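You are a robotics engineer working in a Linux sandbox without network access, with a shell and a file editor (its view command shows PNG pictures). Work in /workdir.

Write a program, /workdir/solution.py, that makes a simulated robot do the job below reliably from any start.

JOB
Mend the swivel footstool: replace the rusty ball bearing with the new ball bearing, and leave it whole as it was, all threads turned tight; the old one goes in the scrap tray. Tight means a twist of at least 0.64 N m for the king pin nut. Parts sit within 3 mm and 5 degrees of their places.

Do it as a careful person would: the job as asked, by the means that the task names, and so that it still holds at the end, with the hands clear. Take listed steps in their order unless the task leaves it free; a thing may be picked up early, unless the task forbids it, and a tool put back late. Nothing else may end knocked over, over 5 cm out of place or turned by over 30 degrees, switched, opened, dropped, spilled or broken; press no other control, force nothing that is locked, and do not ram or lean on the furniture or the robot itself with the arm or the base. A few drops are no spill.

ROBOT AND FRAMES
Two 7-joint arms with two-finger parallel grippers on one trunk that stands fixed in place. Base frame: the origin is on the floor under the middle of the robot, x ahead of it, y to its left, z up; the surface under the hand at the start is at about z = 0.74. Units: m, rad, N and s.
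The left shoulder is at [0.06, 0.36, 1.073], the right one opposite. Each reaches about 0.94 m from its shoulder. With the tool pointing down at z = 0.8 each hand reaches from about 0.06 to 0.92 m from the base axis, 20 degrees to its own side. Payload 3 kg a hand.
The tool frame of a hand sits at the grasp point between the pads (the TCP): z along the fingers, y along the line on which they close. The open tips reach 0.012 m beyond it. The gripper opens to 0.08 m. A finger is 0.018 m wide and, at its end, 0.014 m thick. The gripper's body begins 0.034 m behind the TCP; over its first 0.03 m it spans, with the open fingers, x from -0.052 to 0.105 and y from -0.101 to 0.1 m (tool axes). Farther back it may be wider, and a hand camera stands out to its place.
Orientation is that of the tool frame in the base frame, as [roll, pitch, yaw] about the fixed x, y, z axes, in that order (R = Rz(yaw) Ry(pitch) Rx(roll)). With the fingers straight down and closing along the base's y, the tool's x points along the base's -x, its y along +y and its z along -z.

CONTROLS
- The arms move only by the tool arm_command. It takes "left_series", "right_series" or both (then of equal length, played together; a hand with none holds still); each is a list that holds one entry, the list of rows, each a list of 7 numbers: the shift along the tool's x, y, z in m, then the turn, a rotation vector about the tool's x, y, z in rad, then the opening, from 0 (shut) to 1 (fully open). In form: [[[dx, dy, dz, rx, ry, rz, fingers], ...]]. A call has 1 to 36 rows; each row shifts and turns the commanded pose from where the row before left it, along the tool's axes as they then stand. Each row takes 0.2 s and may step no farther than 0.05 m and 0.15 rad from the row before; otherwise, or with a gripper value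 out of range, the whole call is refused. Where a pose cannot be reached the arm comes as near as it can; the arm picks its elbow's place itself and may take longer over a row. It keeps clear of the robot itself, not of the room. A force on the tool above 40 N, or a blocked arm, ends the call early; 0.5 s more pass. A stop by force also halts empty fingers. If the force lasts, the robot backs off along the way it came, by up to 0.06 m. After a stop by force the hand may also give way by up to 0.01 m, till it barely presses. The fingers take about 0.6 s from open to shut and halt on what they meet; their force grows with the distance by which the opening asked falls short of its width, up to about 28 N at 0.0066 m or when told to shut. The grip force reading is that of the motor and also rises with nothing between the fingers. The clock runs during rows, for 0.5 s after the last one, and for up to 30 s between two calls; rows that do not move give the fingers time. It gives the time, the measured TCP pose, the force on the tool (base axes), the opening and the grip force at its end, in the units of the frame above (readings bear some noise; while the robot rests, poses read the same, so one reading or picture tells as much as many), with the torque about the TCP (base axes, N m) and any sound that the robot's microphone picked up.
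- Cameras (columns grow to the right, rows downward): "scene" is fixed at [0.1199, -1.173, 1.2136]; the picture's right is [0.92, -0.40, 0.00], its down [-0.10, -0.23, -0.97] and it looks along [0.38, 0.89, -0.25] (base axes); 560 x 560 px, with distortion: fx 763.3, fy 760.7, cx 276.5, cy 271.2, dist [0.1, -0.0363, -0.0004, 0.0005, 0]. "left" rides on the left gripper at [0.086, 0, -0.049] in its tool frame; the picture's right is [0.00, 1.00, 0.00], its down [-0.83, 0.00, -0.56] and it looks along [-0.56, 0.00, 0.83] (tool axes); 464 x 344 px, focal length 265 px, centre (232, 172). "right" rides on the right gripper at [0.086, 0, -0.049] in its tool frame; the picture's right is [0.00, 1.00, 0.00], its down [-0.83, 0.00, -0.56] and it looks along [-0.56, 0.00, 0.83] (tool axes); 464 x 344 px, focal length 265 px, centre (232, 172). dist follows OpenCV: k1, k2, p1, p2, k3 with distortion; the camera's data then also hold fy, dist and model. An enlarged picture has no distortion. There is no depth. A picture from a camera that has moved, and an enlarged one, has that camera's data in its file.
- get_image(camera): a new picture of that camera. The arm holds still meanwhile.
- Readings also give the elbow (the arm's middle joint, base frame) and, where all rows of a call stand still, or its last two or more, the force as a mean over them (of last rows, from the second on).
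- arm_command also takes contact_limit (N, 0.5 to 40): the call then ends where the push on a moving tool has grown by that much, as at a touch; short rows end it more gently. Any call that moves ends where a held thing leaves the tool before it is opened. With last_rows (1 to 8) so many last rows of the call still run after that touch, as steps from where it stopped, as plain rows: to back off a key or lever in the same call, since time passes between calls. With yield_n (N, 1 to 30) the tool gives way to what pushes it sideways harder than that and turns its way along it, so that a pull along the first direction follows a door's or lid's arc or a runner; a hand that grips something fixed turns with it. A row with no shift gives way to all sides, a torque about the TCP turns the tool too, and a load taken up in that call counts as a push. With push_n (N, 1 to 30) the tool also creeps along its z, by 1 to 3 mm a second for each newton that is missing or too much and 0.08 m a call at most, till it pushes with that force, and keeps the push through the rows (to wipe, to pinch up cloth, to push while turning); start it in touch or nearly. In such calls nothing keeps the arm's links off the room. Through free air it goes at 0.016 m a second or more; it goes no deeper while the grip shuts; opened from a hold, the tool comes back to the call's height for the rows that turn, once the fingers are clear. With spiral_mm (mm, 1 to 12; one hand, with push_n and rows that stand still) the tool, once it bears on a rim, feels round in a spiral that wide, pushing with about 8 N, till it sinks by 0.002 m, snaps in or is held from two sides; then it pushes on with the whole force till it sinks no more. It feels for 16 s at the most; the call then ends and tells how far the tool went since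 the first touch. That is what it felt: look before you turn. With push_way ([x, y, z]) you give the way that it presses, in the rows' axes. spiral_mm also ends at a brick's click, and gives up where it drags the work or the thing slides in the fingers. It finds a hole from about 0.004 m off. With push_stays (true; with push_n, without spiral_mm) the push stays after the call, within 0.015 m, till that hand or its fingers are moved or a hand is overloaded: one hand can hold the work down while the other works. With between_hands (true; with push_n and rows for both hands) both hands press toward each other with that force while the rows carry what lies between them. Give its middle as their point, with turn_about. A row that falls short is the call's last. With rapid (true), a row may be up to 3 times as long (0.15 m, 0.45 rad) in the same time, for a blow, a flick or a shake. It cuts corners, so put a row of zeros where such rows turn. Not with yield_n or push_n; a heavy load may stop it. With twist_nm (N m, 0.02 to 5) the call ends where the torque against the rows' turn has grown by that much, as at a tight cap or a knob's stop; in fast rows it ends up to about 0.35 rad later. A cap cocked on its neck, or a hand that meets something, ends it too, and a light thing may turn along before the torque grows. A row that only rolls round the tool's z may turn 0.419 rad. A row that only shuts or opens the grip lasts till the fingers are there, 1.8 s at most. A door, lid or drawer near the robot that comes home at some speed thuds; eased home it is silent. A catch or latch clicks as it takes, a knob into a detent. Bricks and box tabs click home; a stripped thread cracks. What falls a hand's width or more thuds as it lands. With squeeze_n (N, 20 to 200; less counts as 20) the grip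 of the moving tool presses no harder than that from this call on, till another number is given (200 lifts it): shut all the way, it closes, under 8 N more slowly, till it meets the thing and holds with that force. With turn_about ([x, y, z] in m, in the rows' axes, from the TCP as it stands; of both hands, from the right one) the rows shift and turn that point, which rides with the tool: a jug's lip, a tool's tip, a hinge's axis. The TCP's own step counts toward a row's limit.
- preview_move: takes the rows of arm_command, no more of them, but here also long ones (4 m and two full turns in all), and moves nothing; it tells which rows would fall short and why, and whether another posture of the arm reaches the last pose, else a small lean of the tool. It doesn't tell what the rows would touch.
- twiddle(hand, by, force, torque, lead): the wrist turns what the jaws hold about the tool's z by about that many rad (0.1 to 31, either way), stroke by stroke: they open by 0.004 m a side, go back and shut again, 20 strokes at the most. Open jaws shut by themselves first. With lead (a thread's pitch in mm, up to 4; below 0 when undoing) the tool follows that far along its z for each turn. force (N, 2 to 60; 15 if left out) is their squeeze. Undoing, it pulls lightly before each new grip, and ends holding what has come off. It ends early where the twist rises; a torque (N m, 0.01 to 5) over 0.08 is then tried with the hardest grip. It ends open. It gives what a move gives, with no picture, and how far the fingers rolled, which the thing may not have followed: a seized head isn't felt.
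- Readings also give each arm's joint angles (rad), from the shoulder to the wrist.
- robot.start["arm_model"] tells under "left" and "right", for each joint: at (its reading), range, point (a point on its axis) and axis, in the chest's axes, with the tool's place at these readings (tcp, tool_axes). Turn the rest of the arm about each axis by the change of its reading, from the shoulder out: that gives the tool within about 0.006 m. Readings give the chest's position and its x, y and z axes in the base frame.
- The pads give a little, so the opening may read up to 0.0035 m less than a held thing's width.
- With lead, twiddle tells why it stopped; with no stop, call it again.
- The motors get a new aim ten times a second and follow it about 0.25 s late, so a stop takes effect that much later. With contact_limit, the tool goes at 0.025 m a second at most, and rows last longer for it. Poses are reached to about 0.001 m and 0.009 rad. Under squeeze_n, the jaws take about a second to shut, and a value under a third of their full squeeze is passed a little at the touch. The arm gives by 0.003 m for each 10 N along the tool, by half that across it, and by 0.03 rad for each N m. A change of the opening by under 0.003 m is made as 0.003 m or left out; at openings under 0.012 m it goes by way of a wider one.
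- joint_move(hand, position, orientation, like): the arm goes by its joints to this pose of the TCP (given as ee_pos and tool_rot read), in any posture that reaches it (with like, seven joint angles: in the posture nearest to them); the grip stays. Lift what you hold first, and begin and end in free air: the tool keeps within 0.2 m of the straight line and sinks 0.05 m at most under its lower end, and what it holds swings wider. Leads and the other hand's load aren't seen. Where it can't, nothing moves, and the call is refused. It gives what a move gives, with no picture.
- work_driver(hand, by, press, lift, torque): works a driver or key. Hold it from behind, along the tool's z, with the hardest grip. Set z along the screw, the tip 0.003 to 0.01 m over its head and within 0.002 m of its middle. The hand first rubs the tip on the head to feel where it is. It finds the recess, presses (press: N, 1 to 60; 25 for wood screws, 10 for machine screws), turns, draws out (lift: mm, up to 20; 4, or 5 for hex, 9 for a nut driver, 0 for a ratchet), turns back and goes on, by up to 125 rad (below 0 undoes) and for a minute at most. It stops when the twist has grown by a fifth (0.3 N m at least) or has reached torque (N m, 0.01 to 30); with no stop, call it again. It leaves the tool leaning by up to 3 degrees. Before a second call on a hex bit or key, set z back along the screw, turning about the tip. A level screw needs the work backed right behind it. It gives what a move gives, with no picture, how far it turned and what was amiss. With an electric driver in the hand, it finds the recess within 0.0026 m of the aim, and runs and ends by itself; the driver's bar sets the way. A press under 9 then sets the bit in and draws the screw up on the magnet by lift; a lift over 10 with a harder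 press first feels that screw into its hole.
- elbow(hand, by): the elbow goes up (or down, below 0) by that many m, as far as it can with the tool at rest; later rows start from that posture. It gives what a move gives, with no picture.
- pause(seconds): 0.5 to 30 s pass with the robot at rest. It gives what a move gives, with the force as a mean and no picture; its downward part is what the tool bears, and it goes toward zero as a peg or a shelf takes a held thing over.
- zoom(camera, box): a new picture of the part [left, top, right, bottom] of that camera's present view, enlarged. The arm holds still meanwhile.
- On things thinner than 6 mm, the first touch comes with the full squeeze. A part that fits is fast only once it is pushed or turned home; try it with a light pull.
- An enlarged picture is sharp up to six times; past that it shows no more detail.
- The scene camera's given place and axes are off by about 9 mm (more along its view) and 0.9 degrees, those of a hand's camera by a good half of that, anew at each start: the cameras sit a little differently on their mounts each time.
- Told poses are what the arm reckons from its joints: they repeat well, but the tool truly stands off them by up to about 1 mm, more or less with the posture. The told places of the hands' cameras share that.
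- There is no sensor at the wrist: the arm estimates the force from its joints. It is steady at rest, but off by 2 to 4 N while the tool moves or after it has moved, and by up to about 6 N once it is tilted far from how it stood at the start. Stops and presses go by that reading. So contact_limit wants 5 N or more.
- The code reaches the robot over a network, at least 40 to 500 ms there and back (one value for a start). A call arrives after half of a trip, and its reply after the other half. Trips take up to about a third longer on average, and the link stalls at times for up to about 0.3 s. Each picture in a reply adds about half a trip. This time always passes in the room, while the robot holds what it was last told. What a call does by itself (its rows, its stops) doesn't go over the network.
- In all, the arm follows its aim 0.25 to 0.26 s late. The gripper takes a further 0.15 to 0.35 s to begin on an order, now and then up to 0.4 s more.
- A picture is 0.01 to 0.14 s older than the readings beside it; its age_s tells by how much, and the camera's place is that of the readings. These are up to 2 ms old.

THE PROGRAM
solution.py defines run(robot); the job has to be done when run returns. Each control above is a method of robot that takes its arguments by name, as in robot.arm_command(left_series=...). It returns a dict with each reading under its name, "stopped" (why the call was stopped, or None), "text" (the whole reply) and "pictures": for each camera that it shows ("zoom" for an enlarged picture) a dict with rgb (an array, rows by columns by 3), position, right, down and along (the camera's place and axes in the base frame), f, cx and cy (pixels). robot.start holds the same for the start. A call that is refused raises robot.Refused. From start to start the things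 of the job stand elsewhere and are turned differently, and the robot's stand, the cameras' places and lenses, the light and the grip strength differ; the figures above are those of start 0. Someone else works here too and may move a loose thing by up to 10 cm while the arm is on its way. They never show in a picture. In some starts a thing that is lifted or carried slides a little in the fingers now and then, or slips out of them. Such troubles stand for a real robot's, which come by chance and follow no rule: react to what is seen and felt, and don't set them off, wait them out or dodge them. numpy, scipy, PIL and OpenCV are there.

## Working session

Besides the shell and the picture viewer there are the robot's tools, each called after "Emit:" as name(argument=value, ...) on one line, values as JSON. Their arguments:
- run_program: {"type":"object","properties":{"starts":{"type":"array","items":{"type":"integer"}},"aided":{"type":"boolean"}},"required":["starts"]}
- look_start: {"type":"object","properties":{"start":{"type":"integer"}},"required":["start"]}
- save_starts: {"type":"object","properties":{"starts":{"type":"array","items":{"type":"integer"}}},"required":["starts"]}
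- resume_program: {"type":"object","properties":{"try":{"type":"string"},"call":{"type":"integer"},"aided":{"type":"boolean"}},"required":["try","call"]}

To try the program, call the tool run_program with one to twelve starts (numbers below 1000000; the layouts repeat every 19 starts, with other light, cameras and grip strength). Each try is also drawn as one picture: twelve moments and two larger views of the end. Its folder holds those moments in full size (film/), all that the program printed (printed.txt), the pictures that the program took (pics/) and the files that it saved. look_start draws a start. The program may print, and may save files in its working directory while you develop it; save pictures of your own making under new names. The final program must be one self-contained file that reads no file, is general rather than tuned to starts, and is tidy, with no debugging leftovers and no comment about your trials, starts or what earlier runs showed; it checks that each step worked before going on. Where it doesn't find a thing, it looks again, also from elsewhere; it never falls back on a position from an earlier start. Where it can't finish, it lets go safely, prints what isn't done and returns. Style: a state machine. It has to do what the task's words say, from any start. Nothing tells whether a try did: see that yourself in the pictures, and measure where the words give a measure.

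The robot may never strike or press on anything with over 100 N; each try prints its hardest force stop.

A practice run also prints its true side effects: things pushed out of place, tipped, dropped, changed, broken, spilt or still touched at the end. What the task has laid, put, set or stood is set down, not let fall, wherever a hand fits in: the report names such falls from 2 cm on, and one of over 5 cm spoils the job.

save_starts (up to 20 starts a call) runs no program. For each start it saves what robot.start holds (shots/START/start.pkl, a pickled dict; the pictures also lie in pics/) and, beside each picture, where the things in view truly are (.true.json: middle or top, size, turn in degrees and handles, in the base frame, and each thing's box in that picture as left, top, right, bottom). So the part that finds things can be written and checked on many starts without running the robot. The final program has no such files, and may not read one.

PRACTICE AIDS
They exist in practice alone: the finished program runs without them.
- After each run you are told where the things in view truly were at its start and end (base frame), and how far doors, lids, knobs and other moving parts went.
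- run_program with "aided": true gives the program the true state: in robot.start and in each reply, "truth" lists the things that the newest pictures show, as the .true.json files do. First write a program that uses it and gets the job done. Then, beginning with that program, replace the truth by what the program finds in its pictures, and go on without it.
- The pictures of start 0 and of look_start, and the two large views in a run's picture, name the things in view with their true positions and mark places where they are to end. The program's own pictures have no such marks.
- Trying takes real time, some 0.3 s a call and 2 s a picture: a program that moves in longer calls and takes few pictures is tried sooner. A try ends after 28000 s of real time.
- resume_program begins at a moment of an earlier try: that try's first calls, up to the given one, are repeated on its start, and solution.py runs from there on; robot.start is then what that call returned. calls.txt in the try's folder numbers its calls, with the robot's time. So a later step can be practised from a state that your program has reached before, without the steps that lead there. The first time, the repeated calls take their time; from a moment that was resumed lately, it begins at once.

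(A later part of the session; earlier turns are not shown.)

View /tmp/a.png

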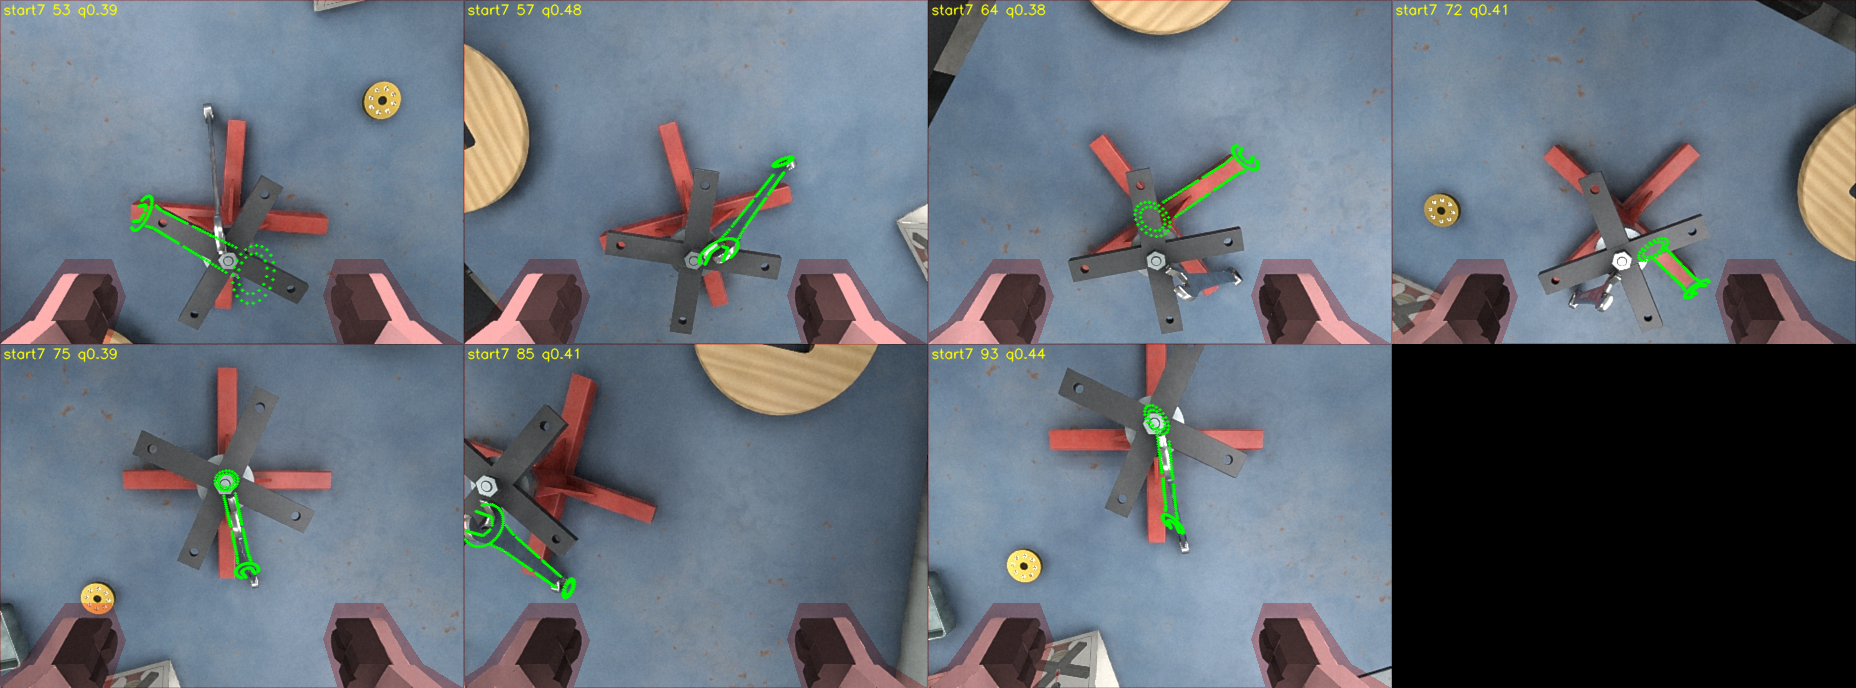

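```bash
cd /workdir; wc -l src/*.py; cat build.sh; cat dev/ed.py; cat src/p5*.py
```

```text
    87 src/p0_head.py
   216 src/p1_shapes.py
   236 src/p2_vision.py
   201 src/p3_arm.py
    61 src/p4_table.py
   766 src/p5_bench.py
   744 src/p6_job.py
  2311 total
#!/bin/bash
# ./build.sh [extra]  -> development build; ./build.sh final -> clean build
cd /workdir
if [ "$1" = final ]; then cat src/p[0-9]*.py | grep -v '#dbg$' > solution.py
else cat src/p[0-9]*.py dev/dbg.py $1 > solution.py; fi
python3 -m py_compile solution.py
def sub(f,a,b):
    f='/workdir/src/'+{'0':'p0_head.py','1':'p1_shapes.py','2':'p2_vision.py','3':'p3_arm.py','4':'p4_table.py','5':'p5_bench.py','6':'p6_job.py'}[str(f)]
    s=open(f).read(); assert s.count(a)==1,(f,s.count(a),a); open(f,'w').write(s.replace(a,b))
# ---------------------------------------------------------------- finding and handling

PIN_TOP = 0.884
TIPS = 0.012
TIP_GAP = 0.0016
HAND_RADIUS, FOREARM_RADIUS = 0.115, 0.07
HAND_OUTLINE = [(x, side * y, 0) for side in (-1, 1)
                for x, y in ((0.052, 0.03), (0.032, 0.1), (-0.032, 0.1), (-0.105, 0.03))]
YAWS = np.arange(-pi, pi, pi / 6)
LEDGES = (TABLE, TABLE + 0.035, TABLE + 0.125)
FAIR, SURE = 0.45, 0.55

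# How far a pose may stray from the expected one: along x, y, z, and about them.
UPRIGHT = [0.01, 0.01, 0.0001, 0.001, 0.001, 0.1]
LYING = [0.01, 0.01, 0.0015, 0.01, 0.01, 0.1]
ROUGHLY = [0.01, 0.01, 0.008, 0.02, 0.02, 0.1]
ASKEW = [0.015, 0.015, 0.015, 0.15, 0.15, 0.15]
IN_HAND = [0.005, 0.001, 0.003, 0.01, 0.1, 0.03]
PIVOTED = [0.005, 0.001, 0.0001, 0.01, 0.1, 0.03]


class Stuck(Exception):
    """The job cannot go on."""


def tip_height(hand, opening):
    """The height of the fingertips' lowest corner."""
    corners = list(product((-0.009, 0.009), (-opening / 2 - 0.014, opening / 2 + 0.014), [-TIPS]))
    return transform(hand, corners)[:, 2].min()


def off_table(hand, opening):
    """This pose, raised as far as it takes to keep the fingertips off the table."""
    return raised(hand, max(0.0, TABLE + TIP_GAP - tip_height(hand, opening)))


def hand_room(hand, width, opening, points):
    """The least gap to the table or these points, for a hand that comes in along its axis and shuts to this width."""
    x, y, z = transform(inverse(hand), points).T
    parts = ((-0.01, 0.01, width / 2 or -1, opening / 2 + 0.016, -TIPS),
             (-0.011, 0.011, -1, opening / 2 + 0.035, 0.015),
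             (-0.033, 0.033, -1, 0.1, 0.034), (-0.105, 0.052, -1, 0.035, 0.034))
    gaps = [np.max([back - x, x - front, inner - abs(y), abs(y) - outer, bottom - z], axis=0).min(initial=1.0)
            for back, front, inner, outer, bottom in parts]
    return min(*gaps, transform(hand @ pose(z=0.034), HAND_OUTLINE)[:, 2].min() - TABLE - 0.004)


class Bench:
    """The two arms, the things on the table, and the ways to find and move them."""

    def __init__(self, robot):
        self.robot = robot
        self.arms = []
        self.left, self.right = Arm(robot, "left", self.arms), Arm(robot, "right", self.arms)
        self.table = TableMap()
        self.stool = None
        self.lookouts = [(arm, pose(x, y, 1.08, 0, radians(pitch))) for arm, x, y, pitch in (
            (self.left, 0.48, 0.36, 34), (self.left, 0.68, 0.28, 26),
            (self.right, 0.48, -0.16, 34), (self.right, 0.68, -0.14, 26))]

        leaning = [(tilt, 0) for tilt in (15, 30, 45, 60, 80)]
        self.seat = Thing("seat", SEAT, 0.046, 0.002, 2 * pi, [(0, 0.12)], seated=0.025, detail=SLOTS,
                          grips=[pose(z=-0.008, yaw=yaw) for yaw in (0, pi)], width=0.030, standoff=0.11,
                          tumbles=product((12, 25, 38, 52), range(0, 180, 20)))
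        self.nut = Thing("nut", NUT, 0.0082, 0.0004, pi / 3, [(0, 0.04)], seated=0.0,
                         grips=[pose(z=0.005, yaw=pi / 6)], width=0.017, standoff=0.045, tumbles=[(30, 0), (90, 0)])
        self.cross = Thing("cross", CROSS, 0.008, 0.0012, pi / 2, [(0, 0.095)], seated=-0.009, standoff=0.1,
                           grips=[pose(z=0.005, yaw=(k + 0.5) * pi / 2) for k in range(4)], width=0.052,
                           tumbles=product((12, 25, 40, 55), (0, 30, 60)))
        self.ring = Thing("ring", RING, 0.009, 0.0007, 0, [(0, 0.057)], seated=-0.017,
                          grips=[pose(z=0.0042)], width=0.056, tumbles=leaning)
        self.rusty, self.new = (Thing(name, BEARING, 0.009, 0.0007, 0, [(0, 0.054)], seated=-0.027,
                                      grips=[pose(z=0.0042)], width=0.050, tumbles=leaning)
                                for name in ("rusty bearing", "new bearing"))
        self.spanner = Spanner()
        self.tray = Thing("tray", TRAY, 0.025, 0.0015, pi, [(0, 0.085)])
        self.pin = Thing("king pin", PIN, 0.0, 0.0003, 0, [(0, 0.12)], seated=0.0)
        self.base = Thing("base", FEET, 0.03, 0.002, pi / 2, [(0, 0.14)])
        self.things = [self.seat, self.nut, self.cross, self.ring, self.rusty, self.new, self.spanner, self.tray,
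                       self.pin]

    # ---- getting about

    def other(self, arm):
        return self.right if arm is self.left else self.left

    def holder(self, thing):
        return next((arm for arm in self.arms if arm.load is thing), None)

    def dangles(self, arm):
        """Tells whether the hand holds the spanner by a mere pinch, from which it may swing down."""
        return arm.load is self.spanner and arm.makeshift

    def hang(self, arm):
        """How far the hand and its load may reach down under the TCP."""
        if self.dangles(arm):
            return 0.85 * np.abs(transform(arm.held, arm.load.shape.points)).max()
        return arm.aim[2, 3] - arm.load.lowest(arm.aim @ arm.held) if arm.load else TIPS

    def safe_height(self, arm):
        """The height at which the hand and its load pass over everything on the table."""
        tops = [thing.points()[:, 2].max() for thing in self.things if thing.place is not None]
        return max([PIN_TOP, *tops]) + self.hang(arm) + 0.039

    def travel(self, arm, goal):
        """Goes up, across above everything on the table, and down to the goal."""
        height = self.safe_height(arm)
        if distance(arm.aim, goal) > 0.03 or angle_between(arm.aim, goal) > 0.3:
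            arm.rise_to(height)
            arm.raise_elbow()
            arm.swing_over(arm.drawn_in(raised(goal, max(0.0, height - goal[2, 3]))))
        if np.linalg.norm(to_twist(inverse(arm.aim) @ goal)) > 0.005 or (not arm.load and
                                                                         abs(arm.width - arm.opening) > 0.004):
            self.approach(arm, goal)
            arm.aim = arm.pose

    def approach(self, arm, goal):
        """Goes straight to the goal; low down beside the stool, it goes slowly and stops at a touch."""
        if self.stool is None or goal[2, 3] > PIN_TOP - 0.02 or not 0.02 < distance(goal, self.stool) < 0.21:
            arm.go(goal)
        elif arm.play(arm.route(goal, 0.005), contact_limit=12.0):
            raise Setback(f"the {arm.side} hand met something on its way down")

    def park(self, arm):
        rest = pose(0.36, math.copysign(0.45, arm.shoulder[1]), 1.06)
        if distance(arm.aim, rest) > 0.02:
            self.travel(arm, rest)

    def use(self, arm, goal):
        """Brings an arm to the goal, with the other one out of its way."""
        self.park(self.other(arm))
        self.travel(arm, goal)

    def over(self, arm, point, height, roll=0.0):
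        """The hand's pose straight over a point, with its wrist rolled this far from the middle."""
        return pose(*point[:2], point[2] + height, bearing_to(arm.shoulder, point) + roll)

    # ---- room on the table

    def lying(self, but=None):
        return [thing for thing in self.things if thing.place is not None and not thing.on_stool and thing is not but]

    def is_askew(self, thing):
        """Tells whether a loose thing leans, or lies on top of another."""
        return not thing.on_stool and (tilt_of(thing.place) > 0.01
                                       or thing.place[2, 3] > TABLE + thing.height + 0.001)

    def obstacles(self, but):
        """Points on the stool's base and on all the other things whose places are known."""
        others = [thing for thing in self.things if thing.place is not None and thing is not but]
        return np.vstack([transform(pose(*self.stool[:3, 3], yaw_of(self.base.place)), BASE_BODY),
                          *(transform(thing.place, SEAT_BODY) for thing in others if thing is self.seat),
                          *(thing.points() for thing in others)])

    def headroom(self, but=None):
        """The distance from points to whatever may stand tall enough to meet a lowered hand."""
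        low = self.table.bare | self.table.low
        low &= ~self.table.within(self.stool[:3, 3], 0.115 if self.seat.on_stool else 0.09)
        if self.seat in self.lying(but):
            low &= ~self.table.under(self.seat)
        return self.table.clearance(low)

    def rate_hands(self, arm, hands, thing, width, opening, stretch=0.7):
        """A cost for each pose of the hand at the thing: low where it has room, endless where it cannot go."""
        headroom, obstacles, own = self.headroom(thing), self.obstacles(thing), thing.points()
        nearest = KDTree(obstacles).query
        costs = np.full(len(hands), np.inf)
        for index, hand in enumerate(hands):
            above = hand @ pose(z=thing.standoff)
            way_in = [hand] + [raised(above, rise) for rise in np.arange(0.0, max(0.01, 0.99 - above[2, 3]), 0.03)]
            if not (tilt_of(hand) < radians(56) and arm.reaches(hand, stretch)
                    and arm.reaches(way_in[-1], stretch + 0.012)):
                continue
            cost = 0.1 * abs(arm.roll(hand)) + 3 * tilt_of(hand)
            cost += sum(angle_between(hand, failed) < radians(25) and distance(hand, failed) < 0.04
                        for failed in thing.failed_grips)
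            if not thing.on_stool:
                room = min(nearest(arm.forearm(hand))[0].min() - FOREARM_RADIUS,
                           hand_room(hand, width, opening, own[np.linalg.norm(own - hand[:3, 3], axis=1) > 0.045]),
                           *(hand_room(stop, width, opening, obstacles) for stop in [raised(hand, 0.03), *way_in]))
                if room < -0.001 or tip_height(hand, opening) < TABLE - 0.003:
                    continue
                cost += 150 * max(0.0, 0.008 - room)
            if hand[2, 3] < TABLE + 0.08:
                cost += 40 * max(0.0, 0.04 - headroom(transform(hand, HAND_OUTLINE)).min())
            costs[index] = cost
        return costs

    def free_spot(self, thing, holder, taker):
        """A bare place on the table where one arm can lay the thing and another, or it, can take it up.

        A place with ample room and easy reach is preferred to one that merely serves.
        """
        free = self.table.bare & ~self.table.within(self.stool[:3, 3], 0.15)
        for other in self.lying(thing):
            free &= ~self.table.under(other)
        space, headroom = self.table.clearance(free), self.headroom(thing)
        aside = (-0.25, 0.3) if thing is self.seat else (-0.12, 0.18)
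        wish = self.stool[:2, 3] + aside if holder is taker is self.left else np.array([0.46, 0.0])
        points = self.table.points[::3, ::3].reshape(-1, 3)
        points = points[space(points) > 0.04]
        points = points[np.argsort(np.linalg.norm(points[:, :2] - wish, axis=1))]

        def serves(arm, hand, stretch):
            return arm.reaches(hand, stretch, 0.4) and headroom(transform(hand, HAND_OUTLINE)).min() > 0.02

        for room, gap, stretch in ((0.09, 0.01, 0.68), (0.06, 0.0, 0.695)):
            for point, roll in product(points[headroom(points) > room], sorted(YAWS, key=abs)):
                laid = self.over(holder, point, 0.0, roll) @ holder.held
                place = pose(*laid[:2, 3], TABLE + thing.height, yaw_of(laid))
                if (all(space(transform(place, (x, 0, 0))) > radius + gap for x, radius in thing.footprint)
                        and serves(holder, place @ inverse(holder.held), stretch)
                        and any(serves(taker, turned @ grip, stretch)
                                for turned in thing.alike(place) for grip in thing.grips)):
                    return place
        raise Stuck(f"there is no free place for the {thing.name}")

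    # ---- looking

    def sight(self, arm, thing, guess, reach=0.01, span=0.08, spread=LYING, shape=None, heights=(0.0,), least=SURE):
        """Looks for the thing close to a guess, from where the hand is now."""
        view = arm.look(surroundings(shape or thing.shape, guess, reach))
        cell = max(thing.cell, view.pixel_size(guess[:3, 3]))
        guesses = [guess @ pose(z=height, yaw=turn) for turn in thing.turns(cell, span) for height in heights]
        found = locate(view, shape or thing.shape, guesses, reach, cell, spread)
        if shape is None and found.quality > 0.4:
            found = self.right_way_round(thing, found, cell, spread)
        log("sight", arm.side, thing.name, fmt(found.place), "q%.2f" % found.quality, "off", np.round(1000 * (found.place - guess)[:3, 3], 1), DBG.true(thing.name))  #dbg
        return found if found.quality >= least and self.has_its_colour(thing, found) else None

    def right_way_round(self, thing, found, cell, spread):
        """The seat's two ends look nearly alike, and so do the spanner's two faces: takes the better fit."""
        if thing is self.seat:
            shape, guess = thing.shape, found.place @ pose(yaw=pi)
        elif thing is self.spanner:
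            shape, guess = carried(thing.shape, MIRROR), found.place
        else:
            return found
        other = locate(found.edges.view, shape, [guess @ pose(yaw=turn) for turn in (-0.02, 0, 0.02)],
                       0.008, cell, spread)
        log("other way", thing.name, "%.2f against %.2f" % (other.quality, found.quality))  #dbg
        if other.quality < found.quality + 0.04:
            return found
        if thing is self.spanner:
            thing.turn_over()
        return other

    def has_its_colour(self, thing, found):
        """Tells the round parts apart: the old bearing is brown, the new one golden, the ring grey."""
        if thing not in (self.ring, self.rusty, self.new):
            return True
        view = found.edges.view
        face = tint(view.sample(view.project(transform(found.place, arc(22.5e-3, 24)[0]))))
        red, blue = np.median(face, axis=0) - np.median(view.camera.table_tints, axis=0)
        brown = red > max(0.25, -0.8 * blue)
        log("tint", thing.name, "%.2f %.2f" % (red, blue))  #dbg
        return brown if thing is self.rusty else not brown and (blue < -0.12 if thing is self.new else blue > -0.4)

    def note(self, thing, place):
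        """Notes a thing's pose; if it lies flat on the table as far as a camera can tell, it is taken to do so."""
        flat = pose(*place[:2, 3], TABLE + thing.height, yaw_of(place))
< truncated lines 280-512 >
... have slid; tells whether it was seen."""
        held = self.sight_load(arm)
        if held is not None:
            arm.held = held
            if arm.load is not self.spanner:
                arm.midline = float(np.clip(held[1, 3], -0.003, 0.003))
        return held is not None

    # ---- taking and laying down

    def plan_grip(self, arm, thing, grips, goals=None):
        """The thing's pose and the one of these grips with which the arm takes it best, and reaches the goals."""
        options = [(place, grip) for grip in grips if all(arm.reaches(goal @ grip) for goal in goals or ())
                   for place in thing.alike(thing.place)]
        costs = self.rate_hands(arm, [place @ grip for place, grip in options], thing, thing.width,
                                min(thing.width + 0.018, arm.FULL_OPENING))
        return options[costs.argmin()] if np.isfinite(costs).any() else None

    def plan_taking(self, arm, thing, goals):
        """Which hand takes the thing up and how: this one if it can, with a proper grip rather than a makeshift."""
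        for grips, taker in product((thing.grips, thing.makeshift_grips()), (arm, self.other(arm))):
            plan = self.plan_grip(taker, thing, grips, goals if taker is arm and grips is thing.grips else None)
            if plan:
                return taker, *plan
        return None

    def take(self, arm, thing, place, grip):
        """Looks at the thing once more from close by, and grips it."""
        thing.failed_grips.append(place @ grip)
        arm.opening = min(thing.width + 0.018, arm.FULL_OPENING)
        self.use(arm, place @ grip @ pose(z=thing.standoff))
        thing.place = place
        self.confirm(arm, thing)
        if angle_between(thing.place, place) > radians(10):
            arm.go(raised(arm.aim, 0.02))
            return
        hand = arm.gripping(thing.place, grip) @ pose(z=-0.002 if self.is_askew(thing) else 0.0)
        depth = 0.025 if thing is self.seat else thing.height + 0.006
        self.lower_fingers(arm, thing, off_table(hand, arm.opening), depth)
        self.shut_fingers(arm, thing, thing.place, thing.width - 0.004, thing.width + 0.005)
        arm.makeshift = not any(np.allclose(grip, proper) for proper in thing.grips)

    def plan_pinch(self):
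        """The best pinch across the spanner, however it lies: the arm, its pose, and the grip that this amounts to."""
        spanner, plans = self.spanner, []
        yaw = bearing_to((0, 0), spanner.place[:3, 0])
        for arm, along, way, shallow in product(self.arms, np.linspace(0.006, -0.194, 21), (0, pi), (0.0, 0.006)):
            point = transform(spanner.place, (along, 0, 0))
            hands = [off_table(pose(*point, yaw + way, radians(lean)) @ pose(z=shallow), 0.0)
                     for lean in range(-32, 33, 8)]
            costs = self.rate_hands(arm, hands, spanner, 0.0, spanner.width_at(along) + 0.014, 0.712)
            costs += 100 * (shallow + max(0.0, along)) + 8 * abs(along - spanner.MIDDLE)
            plans += [(cost, arm, hand, pose(along, yaw=way))
                      for cost, hand in zip(costs, hands) if np.isfinite(cost) and not arm.load]
        return min(plans, key=lambda plan: plan[0])[1:] if plans else None

    def pinch(self, arm, hand, grip):
        """Lifts the spanner out of a tight spot by a pinch, which only serves to lay it out in the open."""
        spanner, place, width = self.spanner, self.spanner.place, self.spanner.width_at(grip[0, 3])
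        log("pinch", arm.side, fmt(hand), "along %.0f" % (1000 * grip[0, 3]), "of", fmt(place))  #dbg
        spanner.failed_grips.append(hand)
        arm.opening = width + 0.014
        self.use(arm, hand @ pose(z=spanner.standoff))
        spanner.lose(place)
        self.lower_fingers(arm, spanner, hand, 0.035, 0.02)
        self.shut_fingers(arm, spanner, place, spanner.least_width, width + 0.004)
        arm.makeshift = True
        self.lift(arm)
        arm.held = inverse(grip)

    def lower_fingers(self, arm, thing, hand, depth, slack=0.0035):
        """Lowers the open fingers round the thing by this depth, or by this much less if they meet something."""
        self.approach(arm, hand @ pose(z=depth))
        arm.trim(hand @ pose(z=depth), 0.0007)
        for _ in range(2):
            touched = arm.feel(-hand[:3, 2] * arm.short_of(hand), 6.0, 0.0012)
            if not touched or arm.short_of(hand) < 0.0035:
                break
        log("lowered", touched, "%.1f" % (1000 * arm.short_of(hand)), "tips %.1f" % (1000 * (tip_height(arm.pose, arm.opening) - TABLE)))  #dbg
        if touched and arm.short_of(hand) > slack:
            arm.go(arm.aim @ pose(z=0.04))
            raise Setback(f"the fingers came down on top of the {thing.name}")
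        if touched:
            arm.go(arm.pose @ pose(z=0.0012))

    def shut_fingers(self, arm, thing, place, least, most):
        """Shuts the fingers on the thing at this place; it is in hand if they stop between these widths."""
        held, opening = inverse(arm.pose) @ place, arm.opening
        arm.set_fingers(0.0)
        log("closed on", thing.name, arm.width, arm.squeeze, fmt(held), arm.force)  #dbg
        if not least < arm.width < most:
            arm.set_fingers(opening)
            arm.go(arm.aim @ pose(z=thing.standoff))
            raise Setback(f"the fingers missed the {thing.name}")
        arm.load, arm.held = thing, held
        thing.place, thing.failed_grips = place, []
        if thing.home is None:
            thing.home = place

    def lift(self, arm):
        """Draws the thing just gripped straight up, off the table or the king pin."""
        thing = arm.load
        top = arm.pose[2, 3] + (0.025 + max(0.0, thing.height - thing.seated) if thing.on_stool else 0.033)
        for _ in range(4):
            if not arm.feel_to(top, 15.0, 0.004):
                was_loose, place = not thing.on_stool, self.table.under(thing)
                thing.place, thing.on_stool = None, False
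                if was_loose:
                    self.table.bare |= place & self.table.low
                    self.carry_clear(arm)
                return
        arm.go(raised(thing.place @ inverse(arm.held), 0.001), 0.002)
        self.release(arm)
        raise Setback(f"the {thing.name} does not come away")

    def carry_clear(self, arm):
        """Brings a fallen thing out from under the top of the stool."""
        points = transform(arm.aim, np.vstack([transform(arm.held, arm.load.shape.points), HAND_OUTLINE]))
        gap = np.linalg.norm(points[points[:, 2] < PIN_TOP - 0.015, :2] - self.stool[:2, 3], axis=1).min(initial=1.0)
        if gap < 0.1:
            outward = pose(yaw=bearing_to(self.stool[:3, 3], arm.aim[:3, 3]))[:3, 0]
            arm.feel(outward * (0.1 - gap), 15.0, 0.005)

    def release(self, arm):
        """Opens the fingers and draws the hand up to where it sees the thing."""
        thing, arm.load = arm.load, None
        thing.place = level(arm.pose @ arm.held)
        arm.set_fingers(max(thing.width, arm.width) + 0.012)
        arm.go(raised(arm.aim, 0.02), 0.007)
        arm.go(raised(arm.aim, thing.standoff - 0.02))

    def set_down(self, arm, place):
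        """Lays the thing in hand at the place, lowering it until it is borne or the fingertips are all but down."""
        thing = arm.load
        self.use(arm, raised(place @ inverse(arm.held), 0.04))
        self.check_grip(arm)
        hand = place @ inverse(arm.held)
        slack = tip_height(hand, thing.width) - (place[2, 3] - thing.height) - TIP_GAP + 0.0005
        arm.go(raised(hand, 0.012))
        for _ in range(3):
            touched = arm.feel_to(hand[2, 3] - min(slack, 0.012), 6.0, 0.0015)
            if not touched or arm.pose[2, 3] < hand[2, 3] + 0.003:
                break
        log("set down", thing.name, touched, "%.1f" % (1000 * (arm.pose[2, 3] - hand[2, 3])), fmt(place))  #dbg
        if arm.pose[2, 3] > hand[2, 3] + 0.009 if touched else slack > 0.012:
            self.table.bare &= ~self.table.within(place[:3, 3], 0.06)
            arm.go(raised(hand, 0.04))
            raise Setback(f"the {thing.name} finds no rest there")
        self.release(arm)
        thing.place[2, 3] = place[2, 3]
        self.confirm(arm, thing)

    def lay_out(self, arm, place):
        """Lays the spanner down from a pinch, with its far end trailing; if held by its faces, it is tipped over."""
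        hand = place @ inverse(arm.held)
        trail = (place @ pose(self.spanner.MIDDLE) - hand)[:2, 3]
        self.use(arm, arm.drawn_in(pose(*trail, self.hang(arm) + 0.04) @ hand))
        _peek(self, arm)  #dbg
        hand = off_table(hand @ rolled(radians(20) if arm.width < 0.012 else 0.0), arm.width + 0.012)
        for _ in range(3):
            touched = arm.play(arm.route(hand, 0.004), contact_limit=10.0)
            log("laid out", touched, fmt(arm.pose), fmt(hand), arm.width, arm.force)  #dbg
            if not touched or arm.short_of(hand) < 0.02:
                break
        self.release(arm)
        self.spanner.lose(place @ pose(self.spanner.MIDDLE))

    def put_aside(self, arm, taker=None):
        place = self.free_spot(arm.load, arm, taker or arm)
        self.lay_out(arm, place) if self.dangles(arm) else self.set_down(arm, place)

    def ways_out(self, thing):
        """The shifts that bring a thing into the open, best first; one that stands on edge is tipped over."""
        points, others = thing.points()[::2, :2], KDTree(self.obstacles(thing)[:, :2])
        ways, lengths = [pose(yaw=yaw)[:3, 0] for yaw in np.arange(0, 2 * pi, pi / 12)], (0.03, 0.05, 0.08)
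        if tilt_of(thing.place) > radians(72):
            ways, lengths = [way for way in ways if abs(way @ thing.place[:3, 2]) > 0.85], (0.03,)

        def worth(shift):
            gaps = [np.minimum(others.query(points + share * shift[:2])[0], 0.06) for share in (0.3, 0.65, 1.0)]
            remote = np.linalg.norm(points.mean(0) + shift[:2] - (0.5, 0.2))
            return np.mean(gaps) + np.min(gaps, axis=1).mean() - 0.3 * max(0.25, remote)

        return sorted((way * length for way in ways for length in lengths), key=worth, reverse=True)

    def plan_drag(self, thing):
        """The arm, the pose in which its shut fingertips rest on the thing, and the shift to drag it by."""
        points = thing.points()
        middle = points.mean(0)
        radii = np.linalg.norm(points - middle, axis=1)
        rim = points[radii > 0.5 * radii.max()]
        spots = middle + 0.7 * (rim[::len(rim) // 12] - middle)
        options = []
        for arm in (arm for arm in self.arms if not arm.load):
            hands = [self.over(arm, spot, TIPS + 0.002, roll) @ pose(pitch=radians(lean))
                     for spot in spots for roll in YAWS for lean in (0, -18, 25, -35)]
            costs = self.rate_hands(arm, hands, thing, 0.0, 0.0, 0.712)
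            options += [(cost, arm, hand) for cost, hand in zip(costs, hands) if np.isfinite(cost)]
        for shift in self.ways_out(thing):
            across = np.cross(shift, [0, 0, 1]) / np.linalg.norm(shift)
            plans = [(cost + 30 * abs((hand[:3, 3] - middle) @ across), arm, hand)
                     for cost, arm, hand in options if arm.reaches(pose(*shift) @ hand, 0.712)]
            if plans:
                return *min(plans, key=lambda plan: plan[0])[1:], shift
        raise Stuck(f"the {thing.name} is out of reach")

    def drag(self, thing):
        """Presses the shut fingertips on a thing that they cannot get round, and draws it into the open."""
        arm, hand, shift = self.plan_drag(thing)
        points = thing.points()
        log("drag", thing.name, fmt(thing.place), arm.side, fmt(hand), shift * 1000)  #dbg
        near = points[np.linalg.norm(points[:, :2] - hand[:2, 3], axis=1) < 0.035]
        thing.failed_grips.append(hand)
        arm.opening = 0.0
        self.use(arm, hand @ pose(z=thing.standoff))
        thing.lose(thing.place)
        self.approach(arm, hand @ pose(z=near[:, 2].max(initial=hand[2, 3] - TIPS) + TIPS + 0.008 - hand[2, 3]))
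        beyond = np.clip(tip_height(hand, 0.0) - TABLE - 0.003, 0.006, 0.025)
        if arm.feel(-hand[:3, 2] * (arm.short_of(hand) + beyond), 6.0, 0.0015):
            log("pressed", fmt(arm.pose), arm.force)  #dbg
            arm.play(arm.route(pose(*shift) @ arm.aim, 0.003), push_n=8.0, contact_limit=20.0)
            log("dragged", fmt(arm.pose), arm.force)  #dbg
            thing.last_seen, thing.failed_grips = pose(*shift) @ thing.last_seen, []
        arm.go(arm.aim @ pose(z=thing.standoff), 0.01)

    def carrier(self, thing, places):
        """An arm that can lay the thing at one of the places, and the first such place."""
        for arm in sorted(self.arms, key=lambda arm: arm.load is not thing):
            grips = [inverse(arm.held)] if arm.load is thing else thing.grips
            for place in places:
                if any(arm.reaches(place @ grip) and arm.reaches(raised(place @ grip, 0.2)) for grip in grips):
                    return arm, place
        raise Stuck(f"the place for the {thing.name} is out of reach")

    def fetch(self, arm, thing, goals=None, lift=True):
        """Gets the thing into this hand; from out of its reach it comes by way of a nearer spot."""
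        for _ in range(12):
            holder = self.holder(thing)
            if holder is arm and not arm.makeshift and all(
                    arm.reaches(goal @ inverse(arm.held), 0.71, 0.05) for goal in goals or ()):
                return
            if holder:
                self.put_aside(holder, arm)
            elif arm.load:
                self.put_aside(arm)
            elif thing.place is None:
                self.search(thing)
            else:
                self.pick_up(arm, thing, goals, lift)
        raise Setback(f"the {thing.name} has not come to hand")

    def pick_up(self, arm, thing, goals=None, lift=True):
        """Takes the thing with this hand or else the other.

        Where neither gets a grip on it, the spanner is pinched, a loose cross that is in the way comes off,
        or the thing is dragged clear.
        """
        plan, failures = self.plan_taking(arm, thing, goals), len(thing.failed_grips)
        if plan and (thing.on_stool or failures < (2 if thing is self.spanner else 3)):
            taker, place, grip = plan
            self.take(taker, thing, place, grip)
            if taker.load and (lift or not thing.on_stool):
                self.lift(taker)
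        elif thing.on_stool:
            raise Stuck(f"the {thing.name} is out of reach")
        elif thing is self.spanner and failures < 5 and (plan := self.plan_pinch()):
            self.pinch(*plan)
        elif self.cross.on_stool and not self.nut.on_stool and distance(thing.place, self.stool) < 0.17:
            self.pick_up(self.left, self.cross)
        else:
            self.drag(thing)
```

```bash
cd /workdir; sed -n 276,515p src/p5_bench.py
```

```text
    def tiles(self, arm, thing):
        """Nine overlapping parts of the camera's view, each as a picture and a point in its middle."""
        camera, whole = arm.camera, arm.look() if thing.cell > 0.0005 else None
        for corner in product(range(3), repeat=2):
            corner = np.array(corner) * camera.size // 4
            view = whole or arm.look_into([*corner.tolist(), *(corner + camera.size // 2).tolist()])
            yield view, transform(view.pose(), [*((corner + camera.size / 4 - camera.centre) / camera.focal), 1])

    def strewn(self, tiles, thing, rests):
        """For each tile its picture, these poses of the thing in its middle, and how far round them it reaches."""
        centred = pose(*-thing.shape.points.mean(0)[:2])
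        for view, middle in tiles:
            guesses = [pose(*view.at_height(middle, rest[2, 3])[:2]) @ rest @ centred for rest in rests]
            yield view, guesses, 0.27 * (view.pose()[2, 3] - rests[0][2, 3])

    def candidates(self, thing, regions, spread):
        """The three best fits of the thing round the guesses of these regions, each at another place."""
        cell, centre = 2.5 * thing.cell, thing.shape.points.mean(0)
        apart = 0.3 * np.ptp(thing.shape.points[:, 0])
        matches = []
        for view, guesses, reach in regions:
            guesses = [guess for guess in guesses if view.faces(thing.shape, guess) > 0.35]
            if guesses:
                matches += [(*found, view) for found in match(view, thing.shape, guesses, reach, cell, pose())]
        fits, spots = [], np.zeros((0, 3))
        for score, guess, view in sorted(matches, key=lambda found: -found[0]):
            spot = view.at_height(transform(guess, centre), TABLE)
            if score < 0.3 or len(fits) == 40:
                break
            if (np.linalg.norm(spots - spot, axis=1) < apart).sum() < 5 and not self.is_taken(view, spot, thing):
                fit = refine(view, thing.shape, guess, cell, spread)
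                fits.append(refine(view, thing.shape, fit.place, max(thing.cell, view.pixel_size(spot)), spread))
                spots = np.vstack([spots, spot])
        order = sorted(range(len(fits)), key=lambda index: -fits[index].quality)
        log("candidates", thing.name, [(fmt(fits[index].place), round(float(fits[index].quality), 2)) for index in order[:2]])  #dbg
        return [fits[index] for rank, index in enumerate(order) if fits[index].quality > 0.35
                and not (np.linalg.norm(spots[order[:rank]] - spots[index], axis=1) < apart).any()][:3]

    def is_taken(self, view, spot, thing):
        """Tells whether a round part is looked for where the stool's cup or another round part is seen."""
        if thing.period or thing.on_stool:
            return False
        known = [other.place[:3, 3] for other in (self.ring, self.rusty, self.new) if other.place is not None]
        if self.stool is not None:
            known.append(self.stool[:3, 3] - [0, 0, 0.036])
        return any(np.linalg.norm(view.at_height(point, TABLE) - spot) < 0.01 for point in known)

    def scan(self, arm, thing):
        """Searches the camera's whole view for a thing that lies level, on the table or in its place on the stool."""
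        ground = PIN_TOP + thing.seated - thing.height if thing.on_stool else TABLE
        rests = [raised(rest, ground) for rest in thing.flat_rests(2.5 * thing.cell)]
        for fit in self.candidates(thing, self.strewn(self.tiles(arm, thing), thing, rests), ROUGHLY):
            found = self.sight(arm, thing, fit.place, 0.006, 0.03, ROUGHLY)
            if found:
                thing.place = pose(*found.place[:2, 3], ground + thing.height, yaw_of(found.place))
                self.table.low |= self.table.under(thing, 0.09 if thing.on_stool else 0.01)
                return True
        return False

    def scan_fallen(self, arm, thing):
        """Searches the camera's whole view for a thing that may lie flat, lean, or lie on top of another."""
        tiles, cell = list(self.tiles(arm, thing)), 2.5 * thing.cell
        flat, view = thing.flat_rests(cell), tiles[0][0]
        propped = [pose(*self.stool[:2, 3], TABLE) @ rest for rest in thing.propped_rests(cell)]
        tipped = [raised(rest, ledge) for ledge in LEDGES for rest in flat + thing.tipped_rests(cell)
                  if ledge == TABLE or tilt_of(rest) < radians(20)]

        def found_in(regions, spread, least):
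            for fit in self.candidates(thing, regions, spread):
                found = self.sight(arm, thing, fit.place, 0.006, 0.03, spread, least=least)
                place = self.cross_check(arm, thing, found) if found else None
                if place is not None:
                    self.note(thing, place)
                    self.table.low |= self.table.under(thing, 0.01)
                    return True
            return False

        return (found_in(self.strewn(tiles, thing, [raised(rest, TABLE) for rest in flat]), ROUGHLY, 0.7)
                or found_in([(view, propped, 0.05)], ASKEW, SURE)
                or (thing is self.spanner and self.scan_edgewise(view))
                or found_in([*self.strewn(tiles, thing, tipped), (view, propped, 0.05)], ASKEW, FAIR))

    def stands_round(self, arm, point, back, yaws):
        """The poses in which the hand's camera looks down and inward at a point, where the arm can take them."""
        room = self.table.room()
        stands = [pose(*point[:2], 1.05, yaw) @ pose(-back, pitch=radians(24)) for yaw in yaws]
        return [stand for stand in stands if arm.reaches(stand)
                and (room(stand[:3, 3]) > HAND_RADIUS or distance(stand, self.stool) < 0.2)]

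    def cross_check(self, arm, thing, first):
        """Looks at a fallen thing from a second place; gives the pose on which both views agree, or None."""
        start, shape = arm.aim, thing.shape
        middle = transform(first.place, shape.points.mean(0))

        def eye(hand):
            return (hand @ arm.camera.place())[:3, 3]

        def squareness(hand):
            return (eye(hand) - middle) @ first.place[:3, 2] / np.linalg.norm(eye(hand) - middle)

        if not self.can_rest(thing, first.place, 0.03):
            return None
        stands = [stand for back in (0.03, 0.1, 0.17) for stand in self.stands_round(arm, middle, back, YAWS)
                  if np.linalg.norm(eye(stand) - eye(start)) > 0.08]
        if not stands:
            return first.place if first.quality > 0.7 else None
        self.travel(arm, max(stands, key=squareness))
        second = self.sight(arm, thing, first.place, 0.015, 0.06, ASKEW, shape, least=FAIR)
        if second:
            place, edge_sets = second.place, [first.edges, second.edges]
            for softness, reach in ((8.0, 1.5), (2.0, 1.0), (1.0, 0.6)):
                place = solve(edge_sets, place, second.place, ASKEW, softness)
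                edge_sets = [find_edges(edges.view, shape, place, reach * thing.cell) for edges in edge_sets]
            qualities = [edges.quality for edges in edge_sets]
            log("both views", fmt(place), np.array(qualities), "low %.1f" % (1000 * (thing.lowest(place) - TABLE)))  #dbg
            if min(qualities) > 0.35 and max(qualities) > SURE and self.can_rest(thing, place, 0.006):
                return place
        self.travel(arm, start)
        return None

    def can_rest(self, thing, place, slack):
        """Tells whether the thing would lie over open table in this pose, and not below it."""
        middle = transform(place, thing.shape.points.mean(0))
        return thing.lowest(place) > TABLE - slack and self.table.room()(middle) > 0.02

    def scan_edgewise(self, view):
        """Looks for the spanner standing on edge, when it shows as a mere streak of nearly its length."""
        for points in view.streaks(TABLE + 0.025):
            middle = points.mean(0)
            axes = np.linalg.svd(points - middle, full_matrices=False)[2]
            along, across = axes[:2] @ (points - middle).T
            if (0.165 < np.ptp(along) < 0.225 and np.median(np.abs(across)) < 0.0023
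                    and self.table.room()(points).min() > 0.03):
                self.spanner.stand_on_edge(*middle[:2], TABLE + 0.014, bearing_to((0, 0), axes[0]))
                log("edgewise", fmt(self.spanner.place), middle * 1000, np.ptp(along), DBG.true("spanner"))  #dbg
                return True
        return False

    def search_stands(self, thing):
        """Places to search from: round the stool or the spot where the thing was last seen, then all over."""
        if thing.last_seen is not None:
            room = self.table.room()
            if self.stool is not None and distance(thing.last_seen, self.stool) < 0.15:
                yaws = bearing_to(thing.last_seen[:3, 3], self.stool[:3, 3]) + np.radians([0, 70, -70, 140, -140])
                yield from ((self.left, stand) for stand in self.stands_round(self.left, self.stool[:3, 3], 0.07, yaws))
            for shift in ((0, 0), (-0.14, 0), (0, 0.2), (0, -0.2), (0.14, 0)):
                target = np.r_[thing.last_seen[:2, 3] + shift, 1.05]
                arm = min(self.arms, key=lambda arm: np.linalg.norm(target - arm.shoulder) + 0.2 * bool(arm.load))
                for point in np.linspace(target, (0.5, 0.1, 1.05), 10):
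                    stand = self.over(arm, point, 0.0) @ pose(pitch=radians(24))
                    if room(point) > HAND_RADIUS and arm.reaches(stand):
                        yield arm, stand
                        break
        for shift in ((0, 0), (-0.03, 0.1), (-0.03, -0.1)):
            yield from ((arm, pose(*shift) @ lookout) for arm, lookout in self.lookouts)

    def search(self, thing):
        """Searches for a thing whose place is not known; one that was on the stool may have fallen off.

        After a failed grip the search begins elsewhere, since the view may have misled.
        """
        may_fall = bool(thing.tumbles) and self.stool is not None
        stands, first = list(self.search_stands(thing)), len(thing.failed_grips)
        for arm, stand in stands[first:] + stands[:first]:
            if not arm.load:
                arm.opening = arm.FULL_OPENING
            self.use(arm, stand)
            if (self.scan_fallen if may_fall and not thing.on_stool else self.scan)(arm, thing):
                return
        if not (may_fall and thing.on_stool):
            raise Stuck(f"the {thing.name} is nowhere to be seen")
        thing.on_stool = False
        self.search(thing)

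    def calibrate(self, arm, thing, shape, stands, height_spread):
        """Finds how the camera sits on the hand, from views of one thing taken from all round it."""
        camera, edge_sets, place = arm.camera, [], thing.place
        spread = [0.05, 0.05, height_spread, 0.003, 0.003, 0.2]
        reach, heights = (0.004, (0.0,)) if camera.calibrated else (0.02, (-0.007, 0.0, 0.007))
        for roll, back, height in stands:
            middle = transform(place, shape.points.mean(0) * [1, 1, 0])
            hand = self.over(arm, middle, height, radians(roll)) @ pose(back)
            if arm.reaches(hand):
                arm.go(hand) if edge_sets else self.use(arm, hand)
                found = self.sight(arm, thing, place, reach, 0.04, ROUGHLY, shape, heights)
                if found:
                    edge_sets.append(found.edges)
                    for softness in (30, 8, 2):
                        place = solve(edge_sets, place, thing.place, spread, softness, camera)
        if len(edge_sets) >= 4:
            edge_sets = [find_edges(edges.view, shape, place, thing.cell) for edges in edge_sets]
            place = solve(edge_sets, place, thing.place, spread, 1.0, camera)
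        log("calibrated", arm.side, camera.mount * 1000, fmt(place), [round(float(e.quality), 2) for e in edge_sets])  #dbg
        if len(edge_sets) < 4 or np.median([edges.quality for edges in edge_sets]) < 0.35:
            camera.mount = camera.expected_mount
            thing.lose(thing.place)
            raise Setback(f"the views of the {thing.name} do not agree")
        camera.calibrated, camera.expected_mount = True, camera.mount
        camera.mount_spread = np.array([0.001] * 3 + [0.004] * 3)
        self.note(thing, place)

    def sight_load(self, arm):
        """The pose of the thing in hand, in the hand's frame, or None if it is not to be seen."""
        thing = arm.load
        shape = carried(thing.detail, arm.held)
        view = arm.look(surroundings(shape, arm.pose, 0.006))
        spread, slides = (PIVOTED, [0.0]) if thing is self.spanner else (IN_HAND, np.arange(-0.006, 0.003, 0.002))
        for drops, pitches in (([0.0], [0]), (slides, range(-24, 25, 3))):
            guesses = [view.hand @ pose(z=drop, pitch=radians(pitch)) for drop in drops for pitch in pitches]
            found = locate(view, shape, guesses, 0.007, min(thing.cell, 0.0007), spread, min(len(guesses), 8))
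            if found.quality > 0.8:
                break
        slide = inverse(view.hand) @ found.place
        log("grip", thing.name, fmt(slide @ arm.held), "q%.2f" % found.quality, "slide", np.round(1000 * slide[:3, 3], 1), "%.1f°" % math.degrees(to_twist(slide)[4]), "w", arm.width, DBG.true(thing.name))  #dbg
        return slide @ arm.held if found.quality >= 0.4 else None

    def check_grip(self, arm):
        """Notes how the thing sits in the fingers, since it may have slid; tells whether it was seen."""
        held = self.sight_load(arm)
        if held is not None:
            arm.held = held
            if arm.load is not self.spanner:
                arm.midline = float(np.clip(held[1, 3], -0.003, 0.003))
        return held is not None

    # ---- taking and laying down

    def plan_grip(self, arm, thing, grips, goals=None):
        """The thing's pose and the one of these grips with which the arm takes it best, and reaches the goals."""
        options = [(place, grip) for grip in grips if all(arm.reaches(goal @ grip) for goal in goals or ())
                   for place in thing.alike(thing.place)]
        costs = self.rate_hands(arm, [place @ grip for place, grip in options], thing, thing.width,
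                                min(thing.width + 0.018, arm.FULL_OPENING))
        return options[costs.argmin()] if np.isfinite(costs).any() else None

    def plan_taking(self, arm, thing, goals):
        """Which hand takes the thing up and how: this one if it can, with a proper grip rather than a makeshift."""
        for grips, taker in product((thing.grips, thing.makeshift_grips()), (arm, self.other(arm))):
            plan = self.plan_grip(taker, thing, grips, goals if taker is arm and grips is thing.grips else None)
```

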